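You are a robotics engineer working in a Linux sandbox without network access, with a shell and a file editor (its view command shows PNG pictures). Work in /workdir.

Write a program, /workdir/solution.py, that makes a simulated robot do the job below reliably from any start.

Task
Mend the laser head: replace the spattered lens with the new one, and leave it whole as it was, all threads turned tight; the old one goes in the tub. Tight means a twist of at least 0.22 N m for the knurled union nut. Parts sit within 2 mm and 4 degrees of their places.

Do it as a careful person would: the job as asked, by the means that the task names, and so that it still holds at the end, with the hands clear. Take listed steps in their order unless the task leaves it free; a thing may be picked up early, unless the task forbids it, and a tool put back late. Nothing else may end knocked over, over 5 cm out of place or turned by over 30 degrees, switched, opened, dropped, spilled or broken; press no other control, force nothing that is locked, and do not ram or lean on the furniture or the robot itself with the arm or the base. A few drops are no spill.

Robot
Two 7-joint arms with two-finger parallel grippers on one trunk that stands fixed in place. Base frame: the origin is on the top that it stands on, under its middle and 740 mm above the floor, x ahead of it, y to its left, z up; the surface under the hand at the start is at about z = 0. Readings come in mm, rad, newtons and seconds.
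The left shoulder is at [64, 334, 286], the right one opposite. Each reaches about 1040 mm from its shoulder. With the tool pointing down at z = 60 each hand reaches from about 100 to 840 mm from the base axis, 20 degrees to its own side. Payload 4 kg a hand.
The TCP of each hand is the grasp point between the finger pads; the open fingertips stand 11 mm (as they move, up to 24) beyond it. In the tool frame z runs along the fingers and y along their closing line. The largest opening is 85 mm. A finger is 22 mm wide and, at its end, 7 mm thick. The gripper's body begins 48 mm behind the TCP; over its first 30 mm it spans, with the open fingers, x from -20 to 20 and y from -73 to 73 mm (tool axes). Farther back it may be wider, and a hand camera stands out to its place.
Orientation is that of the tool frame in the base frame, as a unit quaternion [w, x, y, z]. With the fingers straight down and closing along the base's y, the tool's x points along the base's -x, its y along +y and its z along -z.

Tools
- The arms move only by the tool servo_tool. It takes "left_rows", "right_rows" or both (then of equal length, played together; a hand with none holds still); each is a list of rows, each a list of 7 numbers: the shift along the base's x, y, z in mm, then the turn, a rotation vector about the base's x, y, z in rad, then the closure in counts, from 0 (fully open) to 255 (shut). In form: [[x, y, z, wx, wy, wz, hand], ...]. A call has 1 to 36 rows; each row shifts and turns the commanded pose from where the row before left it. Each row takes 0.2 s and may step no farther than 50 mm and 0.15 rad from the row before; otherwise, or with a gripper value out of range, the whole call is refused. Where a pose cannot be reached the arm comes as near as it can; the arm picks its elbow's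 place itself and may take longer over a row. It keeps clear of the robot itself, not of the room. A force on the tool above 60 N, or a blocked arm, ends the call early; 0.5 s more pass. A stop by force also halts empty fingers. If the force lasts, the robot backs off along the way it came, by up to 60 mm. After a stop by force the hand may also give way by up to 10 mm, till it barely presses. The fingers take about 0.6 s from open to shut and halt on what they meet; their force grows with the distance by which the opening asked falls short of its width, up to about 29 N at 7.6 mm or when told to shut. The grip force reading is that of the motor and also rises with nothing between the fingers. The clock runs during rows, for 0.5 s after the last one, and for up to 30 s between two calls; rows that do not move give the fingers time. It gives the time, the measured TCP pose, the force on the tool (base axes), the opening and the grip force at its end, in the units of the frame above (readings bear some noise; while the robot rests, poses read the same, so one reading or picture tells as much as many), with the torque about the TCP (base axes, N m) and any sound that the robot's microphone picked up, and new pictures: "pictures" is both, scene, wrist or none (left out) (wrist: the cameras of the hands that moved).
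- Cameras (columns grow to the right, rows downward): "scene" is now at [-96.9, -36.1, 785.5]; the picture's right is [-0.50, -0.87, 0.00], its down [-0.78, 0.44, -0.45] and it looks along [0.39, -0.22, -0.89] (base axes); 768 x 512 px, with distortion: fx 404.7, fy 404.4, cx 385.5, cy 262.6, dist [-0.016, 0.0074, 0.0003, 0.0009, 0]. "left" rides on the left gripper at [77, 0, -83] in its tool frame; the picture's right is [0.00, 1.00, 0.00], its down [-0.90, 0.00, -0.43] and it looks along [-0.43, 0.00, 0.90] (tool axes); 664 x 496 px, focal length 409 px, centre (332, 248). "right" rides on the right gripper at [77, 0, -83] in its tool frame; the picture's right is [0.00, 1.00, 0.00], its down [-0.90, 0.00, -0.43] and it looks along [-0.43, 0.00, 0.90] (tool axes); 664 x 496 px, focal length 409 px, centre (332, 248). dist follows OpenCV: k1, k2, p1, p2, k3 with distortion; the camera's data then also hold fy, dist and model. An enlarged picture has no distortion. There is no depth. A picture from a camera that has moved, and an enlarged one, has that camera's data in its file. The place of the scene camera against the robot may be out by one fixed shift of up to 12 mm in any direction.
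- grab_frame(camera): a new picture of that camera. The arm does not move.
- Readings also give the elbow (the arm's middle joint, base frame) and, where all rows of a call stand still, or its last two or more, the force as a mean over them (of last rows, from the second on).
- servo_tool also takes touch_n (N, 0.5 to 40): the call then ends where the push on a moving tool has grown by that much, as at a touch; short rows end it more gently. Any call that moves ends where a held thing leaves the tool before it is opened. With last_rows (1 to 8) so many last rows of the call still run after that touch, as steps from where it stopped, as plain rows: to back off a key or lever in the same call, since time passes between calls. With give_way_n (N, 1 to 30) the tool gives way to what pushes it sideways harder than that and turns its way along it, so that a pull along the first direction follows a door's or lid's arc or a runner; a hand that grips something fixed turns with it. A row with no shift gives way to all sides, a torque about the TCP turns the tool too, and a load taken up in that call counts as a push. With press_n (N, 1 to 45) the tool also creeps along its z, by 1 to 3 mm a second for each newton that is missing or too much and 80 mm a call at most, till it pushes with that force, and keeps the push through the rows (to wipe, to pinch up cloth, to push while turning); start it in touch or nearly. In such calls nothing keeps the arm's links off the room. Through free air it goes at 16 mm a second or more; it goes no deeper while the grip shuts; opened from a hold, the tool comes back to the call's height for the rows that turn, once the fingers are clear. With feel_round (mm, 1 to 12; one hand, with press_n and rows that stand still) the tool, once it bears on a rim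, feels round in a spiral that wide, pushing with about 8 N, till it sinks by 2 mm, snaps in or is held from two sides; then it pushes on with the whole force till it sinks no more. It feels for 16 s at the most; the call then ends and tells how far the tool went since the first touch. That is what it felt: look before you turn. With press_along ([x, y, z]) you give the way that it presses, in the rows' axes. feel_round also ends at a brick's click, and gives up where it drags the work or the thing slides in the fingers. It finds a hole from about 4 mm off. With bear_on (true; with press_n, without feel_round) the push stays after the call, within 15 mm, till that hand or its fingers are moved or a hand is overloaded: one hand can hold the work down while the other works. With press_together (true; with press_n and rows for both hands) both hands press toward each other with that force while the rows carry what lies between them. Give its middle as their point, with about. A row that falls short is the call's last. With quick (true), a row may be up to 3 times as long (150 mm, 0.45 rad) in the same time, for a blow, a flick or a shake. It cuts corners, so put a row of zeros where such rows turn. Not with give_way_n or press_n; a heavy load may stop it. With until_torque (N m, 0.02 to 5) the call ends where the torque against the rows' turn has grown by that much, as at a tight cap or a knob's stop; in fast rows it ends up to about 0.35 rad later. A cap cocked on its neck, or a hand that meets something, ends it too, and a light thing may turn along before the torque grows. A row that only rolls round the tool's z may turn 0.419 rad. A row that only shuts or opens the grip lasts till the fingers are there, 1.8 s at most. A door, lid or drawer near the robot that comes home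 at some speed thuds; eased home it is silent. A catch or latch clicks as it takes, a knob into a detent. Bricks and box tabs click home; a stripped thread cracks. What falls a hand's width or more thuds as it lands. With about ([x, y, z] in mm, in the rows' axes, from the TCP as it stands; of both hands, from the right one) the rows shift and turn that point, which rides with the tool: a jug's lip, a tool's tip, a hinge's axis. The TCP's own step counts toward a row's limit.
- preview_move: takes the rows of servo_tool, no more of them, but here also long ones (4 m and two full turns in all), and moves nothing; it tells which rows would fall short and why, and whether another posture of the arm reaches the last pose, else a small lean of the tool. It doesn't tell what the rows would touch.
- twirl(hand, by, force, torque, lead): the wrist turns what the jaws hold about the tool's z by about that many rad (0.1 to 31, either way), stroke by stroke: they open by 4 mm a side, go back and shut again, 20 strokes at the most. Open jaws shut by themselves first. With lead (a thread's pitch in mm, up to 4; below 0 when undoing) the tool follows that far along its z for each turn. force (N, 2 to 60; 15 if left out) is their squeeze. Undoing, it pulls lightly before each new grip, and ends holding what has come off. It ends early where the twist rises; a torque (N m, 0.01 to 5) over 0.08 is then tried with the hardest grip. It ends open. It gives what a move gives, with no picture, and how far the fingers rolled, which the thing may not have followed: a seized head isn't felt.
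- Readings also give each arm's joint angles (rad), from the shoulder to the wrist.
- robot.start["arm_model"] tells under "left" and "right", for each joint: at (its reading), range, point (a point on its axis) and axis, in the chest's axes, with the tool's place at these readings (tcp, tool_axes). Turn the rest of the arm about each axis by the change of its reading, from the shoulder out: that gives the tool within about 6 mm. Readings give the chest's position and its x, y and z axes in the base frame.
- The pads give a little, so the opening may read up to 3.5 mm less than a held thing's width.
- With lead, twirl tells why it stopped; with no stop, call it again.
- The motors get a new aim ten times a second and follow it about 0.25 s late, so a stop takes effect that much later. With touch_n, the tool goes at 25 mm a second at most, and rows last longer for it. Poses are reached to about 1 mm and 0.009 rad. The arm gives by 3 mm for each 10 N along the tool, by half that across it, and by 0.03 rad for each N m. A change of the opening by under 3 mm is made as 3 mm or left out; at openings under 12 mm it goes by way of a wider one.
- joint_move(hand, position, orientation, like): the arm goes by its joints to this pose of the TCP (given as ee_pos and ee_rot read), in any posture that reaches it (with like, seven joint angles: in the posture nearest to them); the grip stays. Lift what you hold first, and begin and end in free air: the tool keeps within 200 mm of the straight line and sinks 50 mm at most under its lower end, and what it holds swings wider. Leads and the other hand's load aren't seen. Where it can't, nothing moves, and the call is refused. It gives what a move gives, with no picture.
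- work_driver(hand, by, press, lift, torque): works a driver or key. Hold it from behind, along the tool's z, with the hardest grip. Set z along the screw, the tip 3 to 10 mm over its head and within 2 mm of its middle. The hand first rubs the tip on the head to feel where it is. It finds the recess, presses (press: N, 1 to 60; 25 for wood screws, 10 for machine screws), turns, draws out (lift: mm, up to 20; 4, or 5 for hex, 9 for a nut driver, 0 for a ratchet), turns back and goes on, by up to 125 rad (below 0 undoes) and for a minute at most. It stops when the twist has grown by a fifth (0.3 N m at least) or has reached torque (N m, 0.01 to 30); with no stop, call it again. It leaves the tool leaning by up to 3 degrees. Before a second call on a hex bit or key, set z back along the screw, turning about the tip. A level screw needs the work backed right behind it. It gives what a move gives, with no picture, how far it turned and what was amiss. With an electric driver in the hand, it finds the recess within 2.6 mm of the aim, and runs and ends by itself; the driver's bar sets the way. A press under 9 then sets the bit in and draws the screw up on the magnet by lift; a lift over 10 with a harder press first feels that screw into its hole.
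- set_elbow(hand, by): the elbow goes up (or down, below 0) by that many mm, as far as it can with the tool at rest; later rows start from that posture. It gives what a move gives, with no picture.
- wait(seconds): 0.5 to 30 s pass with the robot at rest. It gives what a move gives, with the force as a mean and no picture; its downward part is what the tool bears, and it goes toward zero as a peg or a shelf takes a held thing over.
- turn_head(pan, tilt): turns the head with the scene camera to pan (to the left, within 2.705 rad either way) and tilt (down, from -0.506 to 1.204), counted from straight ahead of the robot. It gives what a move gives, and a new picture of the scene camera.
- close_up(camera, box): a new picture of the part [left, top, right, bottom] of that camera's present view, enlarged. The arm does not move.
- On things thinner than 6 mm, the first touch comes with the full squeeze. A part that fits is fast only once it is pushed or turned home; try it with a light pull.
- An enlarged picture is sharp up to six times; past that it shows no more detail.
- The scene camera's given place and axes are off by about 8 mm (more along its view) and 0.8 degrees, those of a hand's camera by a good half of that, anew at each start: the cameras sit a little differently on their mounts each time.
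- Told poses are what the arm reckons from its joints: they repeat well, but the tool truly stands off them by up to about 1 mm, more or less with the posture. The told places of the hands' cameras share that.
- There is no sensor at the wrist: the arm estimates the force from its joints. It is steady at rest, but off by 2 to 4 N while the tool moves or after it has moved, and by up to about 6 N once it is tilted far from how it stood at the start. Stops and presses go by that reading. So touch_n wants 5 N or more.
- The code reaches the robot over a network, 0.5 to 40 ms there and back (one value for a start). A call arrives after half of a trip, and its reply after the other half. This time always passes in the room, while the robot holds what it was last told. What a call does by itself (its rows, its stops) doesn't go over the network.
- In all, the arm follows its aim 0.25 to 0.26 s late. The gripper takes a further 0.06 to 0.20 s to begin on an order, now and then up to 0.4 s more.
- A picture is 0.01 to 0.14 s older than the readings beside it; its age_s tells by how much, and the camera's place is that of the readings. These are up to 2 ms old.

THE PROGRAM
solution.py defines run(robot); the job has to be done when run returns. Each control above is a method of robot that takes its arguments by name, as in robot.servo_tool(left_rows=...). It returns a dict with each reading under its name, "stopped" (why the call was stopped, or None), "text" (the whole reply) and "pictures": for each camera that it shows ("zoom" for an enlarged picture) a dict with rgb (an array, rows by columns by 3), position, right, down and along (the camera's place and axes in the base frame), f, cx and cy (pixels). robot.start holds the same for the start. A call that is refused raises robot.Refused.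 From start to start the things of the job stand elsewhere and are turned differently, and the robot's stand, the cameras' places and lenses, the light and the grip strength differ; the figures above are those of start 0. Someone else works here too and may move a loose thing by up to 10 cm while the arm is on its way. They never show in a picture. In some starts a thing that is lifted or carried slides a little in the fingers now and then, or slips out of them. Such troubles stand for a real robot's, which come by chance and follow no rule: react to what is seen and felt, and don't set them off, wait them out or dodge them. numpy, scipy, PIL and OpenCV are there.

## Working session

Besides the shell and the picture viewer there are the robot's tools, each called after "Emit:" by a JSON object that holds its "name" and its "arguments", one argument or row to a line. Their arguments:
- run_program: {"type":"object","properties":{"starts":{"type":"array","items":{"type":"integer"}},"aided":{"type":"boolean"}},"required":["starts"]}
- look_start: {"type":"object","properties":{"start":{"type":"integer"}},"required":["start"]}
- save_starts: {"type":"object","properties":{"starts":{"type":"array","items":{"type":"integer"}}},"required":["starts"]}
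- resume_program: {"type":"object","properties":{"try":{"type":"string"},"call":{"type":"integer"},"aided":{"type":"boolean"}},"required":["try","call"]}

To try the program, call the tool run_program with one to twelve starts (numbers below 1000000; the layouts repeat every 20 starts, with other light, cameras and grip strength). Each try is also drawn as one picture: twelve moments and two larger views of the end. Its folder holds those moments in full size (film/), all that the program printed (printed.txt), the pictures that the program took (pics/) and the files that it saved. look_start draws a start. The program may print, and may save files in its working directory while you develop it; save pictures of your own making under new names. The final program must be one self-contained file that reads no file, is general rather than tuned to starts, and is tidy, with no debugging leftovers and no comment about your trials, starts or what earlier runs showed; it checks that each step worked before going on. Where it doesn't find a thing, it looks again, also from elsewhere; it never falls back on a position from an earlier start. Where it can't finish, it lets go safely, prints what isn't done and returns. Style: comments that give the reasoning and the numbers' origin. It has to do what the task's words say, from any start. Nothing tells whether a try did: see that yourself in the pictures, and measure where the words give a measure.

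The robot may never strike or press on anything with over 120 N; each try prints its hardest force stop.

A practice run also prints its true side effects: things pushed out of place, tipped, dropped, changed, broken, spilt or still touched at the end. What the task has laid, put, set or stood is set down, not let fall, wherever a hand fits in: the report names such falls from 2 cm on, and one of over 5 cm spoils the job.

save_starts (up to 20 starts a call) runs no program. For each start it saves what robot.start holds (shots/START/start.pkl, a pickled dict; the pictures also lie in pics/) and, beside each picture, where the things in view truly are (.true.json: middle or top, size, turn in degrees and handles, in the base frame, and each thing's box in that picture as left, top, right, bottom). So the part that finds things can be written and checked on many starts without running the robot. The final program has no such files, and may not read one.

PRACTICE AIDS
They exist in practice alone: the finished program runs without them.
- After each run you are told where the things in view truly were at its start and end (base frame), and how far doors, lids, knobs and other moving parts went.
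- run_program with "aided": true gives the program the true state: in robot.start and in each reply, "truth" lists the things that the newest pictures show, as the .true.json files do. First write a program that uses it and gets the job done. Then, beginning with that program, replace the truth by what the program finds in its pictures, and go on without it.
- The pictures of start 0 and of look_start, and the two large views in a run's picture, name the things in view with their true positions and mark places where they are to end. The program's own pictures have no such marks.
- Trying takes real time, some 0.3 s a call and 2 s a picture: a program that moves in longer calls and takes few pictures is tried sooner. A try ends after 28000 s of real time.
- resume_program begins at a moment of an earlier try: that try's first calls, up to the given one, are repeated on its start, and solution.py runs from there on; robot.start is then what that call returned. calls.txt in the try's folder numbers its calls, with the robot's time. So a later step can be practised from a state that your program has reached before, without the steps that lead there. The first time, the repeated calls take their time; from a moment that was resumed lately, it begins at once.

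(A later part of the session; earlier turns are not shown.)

```bash
cd /workdir && ls && wc -l src/*.py dev/* && cat src/a_head.py src/b_vision.py
```

```text
dev
pics
runs
shots
solution.py
src
start0
   90 src/a_head.py
  242 src/b_vision.py
   86 src/c_find.py
  174 src/d_arm.py
  113 src/e_room.py
  516 src/f_job.py
  101 dev/base.py
    4 dev/build.sh
   45 dev/dbg.py
   17 dev/e1.py
   18 dev/e2.py
   11 dev/e3.py
   35 dev/e4.py
   15 dev/e5.py
   50 dev/e6.py
   24 dev/e7.py
   22 dev/e8.py
   16 dev/e9.py
   11 dev/m.py
    8 dev/sh.py
   15 dev/show.py
   44 dev/vt.py
   16 dev/x1.py
 1673 total
"""Mend the laser head: nut off, nozzle off, spattered lens into the tub, new lens in, nozzle on, nut tight.

Lengths are in mm, angles in rad, forces in N, and places in the base frame, unless said otherwise.
"""
from collections import namedtuple

import cv2
import numpy as np
from scipy.optimize import least_squares
from scipy.spatial.transform import Rotation

UP = np.array([0.0, 0.0, 1.0])


class Setback(Exception):
    """One attempt went wrong; the step can be tried again."""


class Slip(Setback):
    """The part in the fingers has left them."""


class Trouble(Exception):
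    """A step could not be done, though it was tried again."""


# ---------------------------------------------------------------- geometry

def turn(vector):
    return Rotation.from_rotvec(vector).as_matrix()


def turn_of(matrix):
    return Rotation.from_matrix(matrix).as_rotvec()


def unit(v):
    v = np.asarray(v, float)
    return v / np.maximum(np.linalg.norm(v, axis=-1, keepdims=True), 1e-12)


def norm(v):
    return float(np.linalg.norm(v))


def wrap(angle):
    return (angle + np.pi) % (2 * np.pi) - np.pi


def at(place, z):
    return np.array([place[0], place[1], z], float)


def angle_between(a, b):
    return float(np.arctan2(norm(np.cross(a, b)), np.dot(a, b)))


def swing(a, b):
    """The shortest turn that takes direction a to direction b, as a rotation vector."""
    about = np.cross(a, b)
    if norm(about) < 1e-9:
        about = np.cross(a, [0.6, 0.8, 0.0] if abs(a[2]) > 0.5 else UP)
    return unit(about) * angle_between(a, b)


class Pose(namedtuple("Pose", "foot axis")):
    """Where a round part is: the middle of its underside, and the direction from there to its top."""

    @property
    def axes(self):
        return turn(swing(UP, self.axis))

    @property
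    def tilt(self):
        return angle_between(self.axis, UP)

    def point(self, height):
        return self.foot + height * self.axis

    def changed(self, step):
        """Shifted by step[:3] and leant by step[3:]."""
        return Pose(self.foot + step[:3], unit(self.axes @ [step[3], step[4], 1.0]))

    def seen_from(self, origin, axes):
        return Pose(axes.T @ (self.foot - origin), axes.T @ self.axis)

    def carried_by(self, origin, axes):
        return Pose(origin + axes @ self.foot, axes @ self.axis)


# ---------------------------------------------------------------- the parts' shapes

class Shape:
    """A solid of revolution, given by its outline: (radius, height, stuff of the face up to the next point)."""

    def __init__(self, *outlines):
        faces = [(a, b) for line in outlines for a, b in zip(line, line[1:])]
        self.r0, self.z0, self.r1, self.z1 = np.array([[*a[:2], *b[:2]] for a, b in faces], float).T
        self.stuff = np.array([a[2] for a, _ in faces] + ["air"])
        self.rings = sorted({p[:2] for line in outlines for p in line if p[0] > 0})
        self.radius, self.height = self.r0.max(), self.z0.max()

    def cast(self, eye, rays):
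        """For each ray from the eye (in the shape's own axes): how far it gets, and the face it meets (-1: none)."""
        flat = self.z0 == self.z1
        slope = (self.r1 - self.r0) / np.where(flat, 1.0, self.z1 - self.z0)
        dx, dy, dz = rays.T[:, :, None]
        r_eye = self.r0 + slope * (eye[2] - self.z0)
        a = dx ** 2 + dy ** 2 - (slope * dz) ** 2
        b = eye[0] * dx + eye[1] * dy - r_eye * slope * dz
        c = eye[0] ** 2 + eye[1] ** 2 - r_eye ** 2
        with np.errstate(all="ignore"):
            t = (self.z0 - eye[2]) / dz
            r = np.hypot(eye[0] + t * dx, eye[1] + t * dy)
            reach = np.where(flat & (t > 0) & ((r - self.r0) * (r - self.r1) <= 0), t, np.inf)
            for sign in (-1, 1):
                t = (-b + sign * np.sqrt(b * b - a * c)) / a
                z = eye[2] + t * dz
                reach = np.where(~flat & (t > 0) & (t < reach) & ((z - self.z0) * (z - self.z1) <= 0), t, reach)
        nearest = reach.min(axis=1)
        return nearest, np.where(np.isfinite(nearest), reach.argmin(axis=1), -1)

    def lines(self, eye, spacing):
        """Points, with their tangents, on all rims and on the flanks' outlines as seen from the eye."""
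        points, tangents = [], []
        for r, z in self.rings:
            a = np.linspace(0, 2 * np.pi, max(16, int(2 * np.pi * r / spacing)), endpoint=False)
            points.append(np.c_[r * np.cos(a), r * np.sin(a), np.full(len(a), z)])
            tangents.append(np.c_[-np.sin(a), np.cos(a), 0 * a])
        for r0, z0, r1, z1 in zip(self.r0, self.z0, self.r1, self.z1):
            count = int(abs(z1 - z0) / spacing)
            grazing = (r0 + (r1 - r0) * (eye[2] - z0) / (z1 - z0)) / max(norm(eye[:2]), 1e-6) if count else 1
            if abs(grazing) < 1:
                for a in np.arctan2(eye[1], eye[0]) + np.arccos(grazing) * np.array([-1, 1]):
                    ends = np.array([[r * np.cos(a), r * np.sin(a), z] for r, z in ((r0, z0), (r1, z1))])
                    points.append(ends[0] + np.outer((np.arange(count) + 0.5) / count, ends[1] - ends[0]))
                    tangents.append(np.tile(unit(ends[1] - ends[0]), (count, 1)))
        return np.vstack(points), np.vstack(tangents)


def raised(outline, by):
    return [(r, z + by, stuff) for r, z, stuff in outline]


# The outlines are measured in enlarged pictures of the parts.
LENS_OUTLINE = [(0, 7.5, "glass"), (13.2, 7.5, "blue"), (13.2, 14.55, "blue"), (14.2, 15, "blue"),
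                (17.92, 15, "blue"), (17.92, 2.4, "blue"), (15.5, 0, "blue"), (13.2, 0, "blue"), (13.2, 5, "glass"),
                (0, 5, "")]
NOZZLE_OUTLINE = [(0, 70, "hollow"), (1.8, 70, "hollow"), (1.8, 84, "copper"), (4, 84, "copper"),
                  (10.65, 60.2, "copper"), (10.35, 55.5, "steel"), (10.9, 55, "steel"), (10.9, 17.6, "brass"),
                  (17.92, 17.6, "brass"), (17.92, 6, "brass"), (12.5, 6, "brass"), (12.5, 0, "brass"), (0, 0, "")]
NUT_OUTLINE = [(12, 32, "hollow"), (12, 34.3, "dark"), (13, 35, "dark"), (26.2, 35, "dark"), (26.7, 1.6, "dark"),
               (25, 0, "dark"), (22, 0, "hollow"), (22, 32, "hollow"), (12, 32, "")]
NECK_OUTLINE = [(0, 97, "window"), (11.9, 97, "window"), (11.9, 99, "steel"), (18.5, 99, "steel"),
                (18.5, 101, "steel"), (19.7, 102, "steel"), (22, 102, "steel"), (22, 90, "steel"), (0, 90, "")]
LENS_SEAT, NOZZLE_SEAT, NUT_SEAT = 99.0, 108.0, 96.0    # heights of their undersides on the whole head


# ---------------------------------------------------------------- pictures

USUAL_GREEN = np.float32([95, 130, 105])


def ramp(x, low, high):
    return np.clip((x - low) / (high - low), 0, 1)


def camera_axes(picture):
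    return np.array([picture["right"], picture["down"], picture["along"]], float).T


def bench_colour(picture):
    """The bench's green as this camera shows it in this light."""
    pixels = picture["rgb"][::4, ::4].reshape(-1, 3).astype(np.float32)
    green = pixels[(pixels[:, 1] > 1.15 * pixels[:, 0]) & (pixels[:, 1] > 1.04 * pixels[:, 2])]
    return np.median(green, axis=0) if len(green) > 500 else USUAL_GREEN


class View:
    """A picture with its camera's place and axes (columns: right, down, along)."""

    def __init__(self, picture, eye, axes, bench, hidden=()):
        self.eye, self.axes, self.f = eye, axes, picture["f"]
        self.centre = np.array([picture["cx"], picture["cy"]]) - 0.5    # counted from the first pixel's middle
        self.rgb = cv2.GaussianBlur(picture["rgb"].astype(np.float32), (0, 0), 0.7)
        self.bench = bench
        self.clear = np.ones(self.rgb.shape[:2], np.uint8)
        for corners in hidden:
            ahead = corners[(corners - eye) @ axes[:, 2] > 5]
            cv2.fillConvexPoly(self.clear, cv2.convexHull(self.project(ahead).astype(np.int32)), 0)
        self.maps = {}

    def project(self, points):
        d = (np.asarray(points) - self.eye) @ self.axes
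        return self.centre + self.f * d[..., :2] / np.maximum(d[..., 2:], 1e-3)

    def rays(self, pixels):
        d = (np.asarray(pixels, float) - self.centre) / self.f
        return unit(np.concatenate([d, np.ones_like(d[..., :1])], axis=-1) @ self.axes.T)

    def on_level(self, pixels, z):
        rays = self.rays(pixels)
        return self.eye + rays * (z - self.eye[2]) / np.minimum(rays[..., 2:], -1e-3)

    def scale(self, points):
        """Pixels to the mm at these points."""
        return self.f / np.maximum((np.asarray(points) - self.eye) @ self.axes[:, 2], 1e-3)

    @staticmethod
    def sample(image, pixels):
        pixels = np.clip(pixels, -9999, 9999).astype(np.float32)
        pixels = pixels if pixels.ndim == 3 else pixels[:, None]
        return cv2.remap(image, pixels[..., 0], pixels[..., 1], cv2.INTER_LINEAR, borderValue=0)

    def shows(self, pixels):
        """Which of these pixels lie in the picture and are not behind the fingers."""
        return self.sample(self.clear, pixels).reshape(pixels.shape[:-1]) > 0

    def like(self, stuff):
        """How much each pixel has this stuff's colour, 0 to 1; None for stuff without a colour of its own.

        The colours are first scaled so that the bench has its usual green, which takes out light and cast.
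        """
        if stuff not in self.maps:
            r, g, b = np.moveaxis(self.rgb * (USUAL_GREEN / self.bench), 2, 0)
            top = np.maximum(np.maximum(r, g), b) + 8
            green = g - (r + b) / 2
            tests = {
                "bench": lambda: ramp((g - np.maximum(r, b)) / top, 0.04, 0.10) * ramp(green, 9, 15),
                "blue": lambda: ramp((b - g) / top, 0.17, 0.33) * ramp((b - r) / top, 0.2, 0.4),
                "window": lambda: ramp(r, 90, 50),
                "hollow": lambda: ramp(top, 60, 30),
                "red": lambda: ramp((r - g) / top, 0.25, 0.4) * ramp((g - b) / top, 0.11, 0.05),
                "copper": lambda: ramp((r - g) / top, 0.18, 0.32) * ramp((g - b) / top, 0.05, 0.13),
                "brass": lambda: ramp((np.minimum(r, g) - b) / top, 0.17, 0.33) * ramp((r - g) / top, 0.42, 0.3),
                "dark": lambda: ramp(top, 150, 115) * ramp(green, 19, 9) * ramp(abs(r - b) / top, 0.3, 0.18),
            }
            self.maps[stuff] = tests[stuff]().astype(np.float32) if stuff in tests else None
        return self.maps[stuff]


def meet(view, shape, pose, pixels):
    """How far the rays of these pixels get, and which faces of the shape they meet."""
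    return shape.cast(pose.axes.T @ (view.eye - pose.foot), view.rays(pixels) @ pose.axes)


Edges = namedtuple("Edges", "points normals targets tried")


def find_edges(view, shape, pose, reach, screens=()):
    """Look across each visible border between two stuffs, up to reach mm either way, for where it truly is."""
    points, tangents = shape.lines(pose.axes.T @ (view.eye - pose.foot), 1.5)
    world = pose.foot + points @ pose.axes.T
    pixels = view.project(world)
    normals = unit((view.project(world + 0.1 * tangents @ pose.axes.T) - pixels)[:, ::-1] * [1, -1])
    across = normals * view.scale(world)[:, None]    # one mm across the border, in pixels
    distance = np.linalg.norm(world - view.eye, axis=1)
    (far_a, face_a), (far_b, face_b) = (meet(view, shape, pose, pixels + s * across) for s in (-0.1, 0.1))
    stuff_a, stuff_b = shape.stuff[face_a], shape.stuff[face_b]
    keep = (stuff_a != stuff_b) & (np.minimum(far_a, far_b) > distance - 3)
    keep &= view.shows(pixels - 1.5 * across) & view.shows(pixels + 1.5 * across)
    for other in screens:
        for s in (-2, 2):
            keep &= meet(view, *other, pixels + s * across)[0] > distance
    coloured = [s for s in set(shape.stuff) if view.like(s) is not None]
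    keep &= np.isin(stuff_a, coloured) | np.isin(stuff_b, coloured)
    points, pixels, normals, across, stuff_a, stuff_b = (
        v[keep] for v in (points, pixels, normals, across, stuff_a, stuff_b))
    if not len(points):
        return Edges(points, normals, pixels, 0)
    grain = 1 / view.scale(pose.foot)    # one pixel, in mm
    reach = max(reach, 1.5 * grain)
    step = max(0.06, reach / 30)
    half = int(np.ceil(max(0.8, reach / 4, 2 * grain) / step))
    offsets = np.arange(-int(reach / step) - half, int(reach / step) + half + 1) * step
    track = pixels[:, None] + offsets[None, :, None] * across[:, None]
    seen = view.shows(track)

    def rise(signal, width):
        """Mean after less mean before, for each offset within reach."""
        total = np.cumsum(signal, axis=1) - signal / 2
        part = lambda k: total[:, half + k:total.shape[1] - half + k]
        return (part(width) - 2 * part(0) + part(-width)) / width

    score = 0
    for stuff in coloured:
        side = (stuff_b == stuff).astype(float) - (stuff_a == stuff)
        score = score + side[:, None] * rise(view.sample(view.like(stuff), track), half)
    score = score * (seen[:, :-2 * half] & seen[:, 2 * half:])
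    inner = offsets[half:-half]
    best = (score * (1 - 0.3 * (inner / reach) ** 2)).argmax(axis=1)
    good = score.max(axis=1) > 0.3
    # The colour maps are not linear in the light, so the steepest change of the colour itself sets the place.
    width = min(half, max(1, int(max(0.2, grain) / step)))
    steep = np.linalg.norm(rise(view.sample(view.rgb, track), width), axis=2)
    steep = steep * (abs(inner - inner[best][:, None]) <= max(0.4, 2 * width * step))
    weight = np.maximum(steep - 0.6 * steep.max(axis=1, keepdims=True), 0) + 1e-9
    found = (weight * inner).sum(axis=1) / weight.sum(axis=1)
    return Edges(points[good], normals[good], (pixels + found[:, None] * across)[good], len(points))


def misfit(view, pose, edges):
    """How far, in mm, the shape's borders lie from those found."""
    world = pose.foot + edges.points @ pose.axes.T
    return ((view.project(world) - edges.targets) * edges.normals).sum(axis=1) / view.scale(world)


FREE = np.array([30, 30, 10, 0.4, 0.4])          # how far a fit may stray from its guess: x, y, z, two leans
STANDING = np.array([30, 30, 0.02, 1e-4, 1e-4])


def fit(view, shape, guess, freedom=FREE, reach=6.0, screens=()):
    """The pose that lays the shape's borders on the picture's, and the share of them that then agree."""
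    step, pose, agree = np.zeros(5), guess, 0.0
    for span in [reach] + [s for s in (6.0, 4.0, 2.5, 1.5, 1.0, 0.7) if s <= reach]:
        edges = find_edges(view, shape, pose, span, screens)
        if len(edges.points) < 12:
            return pose, 0.0
        spread = max(span / 5, 0.4 / view.scale(pose.foot))
        # Height and lean show only in small differences, so they stay near the guess until the rest is close.
        scale = freedom * [1, 1, *[min(1, 1 / span ** 2)] * 3]
        for _ in range(4):
            base = misfit(view, guess.changed(step), edges)
            slopes = np.array([misfit(view, guess.changed(step + 1e-4 * e), edges) - base for e in np.eye(5)]).T / 1e-4
            weight = 0.2 / (spread ** 2 + base ** 2)    # neighbouring points err alike: five count as one
            step = step - np.linalg.solve(slopes.T @ (weight[:, None] * slopes) + np.diag(scale ** -2),
                                          slopes.T @ (weight * base) + step / scale ** 2)
        pose = guess.changed(step)
        agree = (abs(misfit(view, pose, edges)) < max(0.5, 0.8 / view.scale(pose.foot))).sum() / max(edges.tried, 40)
    return pose, agree
```

```bash
cd /workdir && cat src/c_find.py src/d_arm.py
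```

```text
def coverage(view, shape, pose, screens=()):
    """How well the picture's colours fill the shape and end with it: their overlap over their union."""
    middle = pose.point((shape.height + shape.z0.min()) / 2)
    size = (np.hypot(shape.radius, (shape.height - shape.z0.min()) / 2) + 4) * view.scale(middle)
    steps = np.linspace(-size, size, 28)
    pixels = view.project(middle) + np.stack(np.meshgrid(steps, steps), axis=-1).reshape(-1, 2)
    reach, face = meet(view, shape, pose, pixels)
    seen = view.shows(pixels)
    for other in screens:
        seen &= meet(view, *other, pixels)[0] >= np.minimum(reach, norm(middle - view.eye))
    stuff = shape.stuff[face]
    both = either = hidden = 0.0
    for name in set(shape.stuff) & {"blue", "copper", "brass", "dark", "window"}:
        wanted, found = stuff == name, view.sample(view.like(name), pixels)[:, 0]
        both += found[seen & wanted].sum()
        either += (seen & wanted).sum() + found[seen & (face < 0)].sum() / 2
        hidden += (~seen & wanted).sum()
    return both / max(either, hidden / 2, 1)


def spots(view, stuff, radius, level):
    """The middles, in pixels, of patches of this stuff with about this radius, the plainest first."""
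    size = radius * view.scale(view.on_level(np.array(view.clear.shape[::-1]) / 2, level))
    shrink = min(1.0, 6 / size)
    patch = cv2.resize(view.like(stuff) * view.clear, None, fx=shrink, fy=shrink, interpolation=cv2.INTER_AREA)
    patch = cv2.GaussianBlur(patch, (0, 0), 0.7 * size * shrink) - cv2.GaussianBlur(patch, (0, 0), 1.6 * size * shrink)
    rows, columns = np.nonzero((patch == cv2.dilate(patch, np.ones((7, 7)))) & (patch > 0.06))
    order = np.argsort(-patch[rows, columns])[:12]
    return (np.c_[columns, rows][order] + 0.5) / shrink - 0.5


class Part:
    """A loose round part: how it looks, how it is gripped, and where it was last seen."""

    def __init__(self, name, outline, seat, colour, patch, width, tip):
        self.name, self.outline, self.shape = name, outline, Shape(outline)
        self.seat = seat          # height of its underside on the whole head
        self.colour = colour      # the stuff by which it is picked out,
        self.patch = patch        # and the height and radius of that stuff on it
        self.width = width        # the opening that the fingers read on it
        self.tip = tip            # height of the fingertips over its underside, in a square grip
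        self.pose = None

    def rests(self):
        """The ways that it can lie on a flat top: its axis, and the height of its coloured patch."""
        height, radius = self.patch
        yield UP, height
        yield -UP, self.shape.height - height
        # On its side it leans from its widest rim down to the coloured part.
        sag = -np.arctan2(self.shape.radius - radius, height)
        for heading in np.arange(24) * np.pi / 12:
            yield np.array([np.cos(heading) * np.cos(sag), np.sin(heading) * np.cos(sag), np.sin(sag)]), radius

    def matches(self, view, pose):
        """Lenses differ only in their glass: the new one's is bluish, the spattered one's brown."""
        if self.colour != "blue":
            return True
        glass = pose.point(7.5) + np.mgrid[-9:10:2, -9:10:2, 0:1].reshape(3, -1).T @ pose.axes.T
        pixels = view.project(glass)
        pixels = pixels[(self.shape.stuff[meet(view, self.shape, pose, pixels)[1]] == "glass") & view.shows(pixels)]
        if len(pixels) < 12:
            return True
        red, _, blue = np.median(view.sample(view.rgb, pixels)[:, 0], axis=0) * USUAL_GREEN / view.bench
        return (blue > 0.85 * red) == (self.name == "new lens")

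    def judge(self, view, guess, reach, screens=()):
        """Fit it near the guess; gives the pose and how well edges and colours bear that out, 0 to 1."""
        pose, agree = fit(view, self.shape, guess, FREE, reach, screens)
        sure = min(agree, coverage(view, self.shape, pose, screens)) if self.matches(view, pose) else 0.0
        dbg("judge", self.name, guess.foot, "->", pose.foot, "tilt", np.degrees(pose.tilt), agree, sure)  #D
        return pose, sure

    def sightings(self, view, allowed, screens=()):
        """Its poses on the bench that this picture suggests, the best first, each with how sure it is."""
        found = []
        for pixel in spots(view, self.colour, self.patch[1], self.patch[0]):
            if not allowed(view.on_level(pixel, self.patch[1])):
                continue
            guesses = [Pose(view.on_level(pixel, z) - self.patch[0] * axis, axis) for axis, z in self.rests()]
            fill = [coverage(view, self.shape, guess, screens) for guess in guesses]
            for k in {0, 1, *np.argsort(fill)[-2:]}:
                if fill[k] > max(0.25, 0.75 * max(fill)):
                    found.append(self.judge(view, guesses[k], 8.0, screens))
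        return sorted(found, key=lambda f: -f[1] - 0.05 * f[0].axis[2])


# ---------------------------------------------------------------- the arms

FINGERS_DOWN = np.diag([1.0, -1.0, -1.0])    # the camera's side of the tool toward the base's x
WINDING = 2.4    # the wrist turns this far either way before the elbow has to sink for it


def tool_axes(heading, along=-UP):
    """The tool with its camera's side toward this heading, then leant so that the fingers point along."""
    return turn(swing(-UP, along)) @ turn(heading * UP) @ FINGERS_DOWN


def heading_of(axes):
    side = turn(swing(axes[:, 2], -UP)) @ axes[:, 0]
    return np.arctan2(side[1], side[0])


def fingertip(gap):
    """How far the tips stand beyond the TCP: they swing on 57 mm links, from 11 mm (open) to 24 mm (shut)."""
    return 11 + 57.15 * (np.sqrt(1 - (gap / 114.3 - 0.1) ** 2) - 0.765)


def finger_hulls(gap):
    """Corners, in the tool's axes, of the pads, the fingers' backs and the links, with a little to spare."""
    y, z = gap / 2, fingertip(gap)
    outlines = ([(11.5, y, z), (11.5, y + 8, z), (11.5, y, z - 39), (11.5, y + 8, z - 39)],
                [(8, y + 6, z - 8), (8, y + 13, z - 14), (14, y + 20, z - 42), (14, y + 3, z - 42)],
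                [(18, y + 4, z - 42), (18, y + 16, z - 42), (20, y + 1, -70), (20, y + 33, z - 56), (20, y + 33, -70)])
    return [np.array([(sx * a, sy * b, c) for a, b, c in outline for sx in (-1, 1)])
            for outline in outlines for sy in (-1, 1)]


def hand_points(gap):
    """Points all over the hand, in the tool's axes: fingers, palm, wrist and camera."""
    points = [(hull[:, None] + t * (hull[None] - hull[:, None])).reshape(-1, 3)
              for hull in finger_hulls(gap) for t in (0.25, 0.5)]
    ring = np.array([[np.cos(a), np.sin(a), 0] for a in np.arange(20) * np.pi / 10])
    points += [radius * ring + z * UP for radius, z in ((20, -48), (42, -78), (48, -110), (50, -150), (60, -220))]
    points += [radius * ring + [82, 0, z] for radius, z in ((0, -61), (20, -66), (32, -85), (32, -105))]
    return np.unique(np.vstack(points).round(), axis=0)


class Arm:
    def __init__(self, robot, side):
        self.robot, self.side = robot, side
        self.sign = 1 if side == "left" else -1
        self.shoulder = np.array([64.0, self.sign * 334.0, 286.0])
        self.note(robot.start)
        self.aim, self.closure = (self.place, self.axes), 0
        picture = robot.start["pictures"][side]
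        self.camera = self.axes.T @ (picture["position"] - self.place), self.axes.T @ camera_axes(picture)
        self.green = bench_colour(picture)
        self.head = None    # the head's axis as this arm finds it, once its camera is calibrated
        self.load = None    # the part in its fingers,
        self.grip = None    # and that part's pose in the tool's axes

    def note(self, reply):
        def read(name):
            return np.array(reply[f"{self.side}_{name}"], float)
        self.place, self.axes = read("ee_pos"), Rotation.from_quat(read("ee_rot")[[1, 2, 3, 0]]).as_matrix()
        self.force, self.torque, self.gap = read("ft_force"), read("ft_torque"), float(read("finger_gap"))
        self.wrist_turn = -self.sign * read("joint angles")[6]

    # Reach and the wrist's winding

    def to_wrist(self, place, axes):
        return place - 309.5 * axes[:, 2] - self.shoulder

    def reaches(self, place, axes):
        """The elbow folds to 230 mm and stretches to 735 mm; this keeps some way from both."""
        return 243 < norm(self.to_wrist(place, axes)) < 710

    def bearing(self, place, axes):
        return np.arctan2(*self.to_wrist(place, axes)[1::-1])

    def winding(self, place, axes):
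        """How far the wrist is turned from its middle, where the camera is on the side away from the shoulder."""
        return wrap(heading_of(axes) - self.bearing(place, axes))

    def wound(self, place, winding):
        """The tool's axes, fingers down, with the wrist turned so far."""
        return tool_axes(self.bearing(place, FINGERS_DOWN) + winding)

    # Moves

    def path(self, stops, step=45.0, turn_step=0.14):
        """Poses, one for each row, through these stops; the wrist never winds over its ends."""
        place, axes = self.aim
        winding = self.wrist_turn + wrap(self.winding(place, axes) - self.wrist_turn)
        poses = []
        for to, to_axes in stops:
            bearing_change = wrap(self.bearing(to, to_axes) - self.bearing(place, axes))
            twist = wrap(heading_of(to_axes) - heading_of(axes))
            if abs(twist) > 0.05:
                twist = self.winding(to, to_axes) - winding + bearing_change
            lean, to_lean = swing(-UP, axes[:, 2]), swing(-UP, to_axes[:, 2])
            count = int(max(norm(to - place) / step, (abs(twist) + norm(to_lean - lean)) / turn_step)) + 1
            for t in np.arange(1, count + 1) / count:
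                poses.append((place + t * (to - place), turn(lean + t * (to_lean - lean))
                              @ turn((heading_of(axes) + t * twist) * UP) @ FINGERS_DOWN))
            place, axes, winding = to, to_axes, winding + twist - bearing_change
        return poses

    def rows(self, poses):
        return [[*(b[0] - a[0]).tolist(), *turn_of(b[1] @ a[1].T).tolist(), self.closure]
                for a, b in zip([self.aim] + poses, poses)]

    def can_follow(self, stops):
        rows = self.rows(self.path(stops, 150.0, 0.7))
        return "every row is in reach" in self.robot.preview_move(**{self.side + "_rows": rows})["text"]

    def follow(self, poses, **stop_at):
        """Play these poses. Tells whether the touch or torque asked for ended it; other stops are setbacks."""
        for first in range(0, len(poses), 36):
            batch = poses[first:first + 36]
            reply = self.robot.servo_tool(**{self.side + "_rows": self.rows(batch)}, **stop_at)
            self.note(reply)
            self.aim = batch[-1]
            short = norm(self.place - self.aim[0]) > 8 or norm(turn_of(self.axes @ self.aim[1].T)) > 0.15
            if reply["stopped"] or short:
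                self.aim = self.place, self.axes
            if self.load and (self.gap < self.load.width - 6 or "left the tool" in (reply["stopped"] or "")):
                part, self.load = self.load, None
                part.pose = self.grip.carried_by(self.place, self.axes)
                raise Slip(f"the {part.name} slipped out of the fingers")
            if reply["stopped"] and stop_at:
                return True
            if reply["stopped"] or short:
                raise Setback(f"the {self.side} arm did not get where it should")
        # The arm's own aim and the one kept here drift apart by the readings' rounding; free moves take that out.
        if norm(self.force) < 2.5:
            self.aim = self.aim[0] + 0.2 * (self.place - self.aim[0]), self.aim[1]
        return False

    def go(self, place, axes=None, step=45.0, **stop_at):
        return self.follow(self.path([(place, self.aim[1] if axes is None else axes)], step), **stop_at)

    def advance(self, by, step=45.0, **stop_at):
        """Move along the fingers."""
        return self.go(self.aim[0] + by * self.aim[1][:, 2], step=step, **stop_at)

    def roll(self, by, rise=0.0, step=0.41, **stop_at):
        """Turn about the tool's own axis, counterclockwise from behind the hand."""
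        (place, axes), count = self.aim, int(abs(by) / step) + 1
        return self.follow([(place - t * rise * axes[:, 2], axes @ turn(-t * by * UP))
                            for t in np.arange(1, count + 1) / count], **stop_at)

    def open_to(self, gap):
        self.closure = int(np.clip(round(255 * (1 - gap / 85)), 0, 255))
        self.follow([self.aim])

    # Pictures

    def view(self, picture):
        hidden = [self.place + hull @ self.axes.T for hull in finger_hulls(self.gap)]
        return View(picture, self.place + self.axes @ self.camera[0], self.axes @ self.camera[1], self.green, hidden)

    def look(self):
        picture = self.robot.grab_frame(camera=self.side)["pictures"][self.side]
        self.green = bench_colour(picture)
        return dbg_view(self, self.view(picture), picture)  #D
        return self.view(picture)

    def look_at(self, point, radius):
        """An enlarged picture of all within this radius of a point."""
        picture = self.robot.start["pictures"][self.side]
        whole, size = self.view(picture), np.array(picture["rgb"].shape[1::-1])
        half = np.minimum(radius * whole.scale(point) * size / size[1], size / 2)
        middle = np.clip(whole.project(point), half, size - half)
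        box = [int(v) for v in (*(middle - half), *(middle + half))]
        picture = self.robot.close_up(camera=self.side, box=box)["pictures"]["zoom"]
        return dbg_view(self, self.view(picture), picture)  #D
        return self.view(picture)
```

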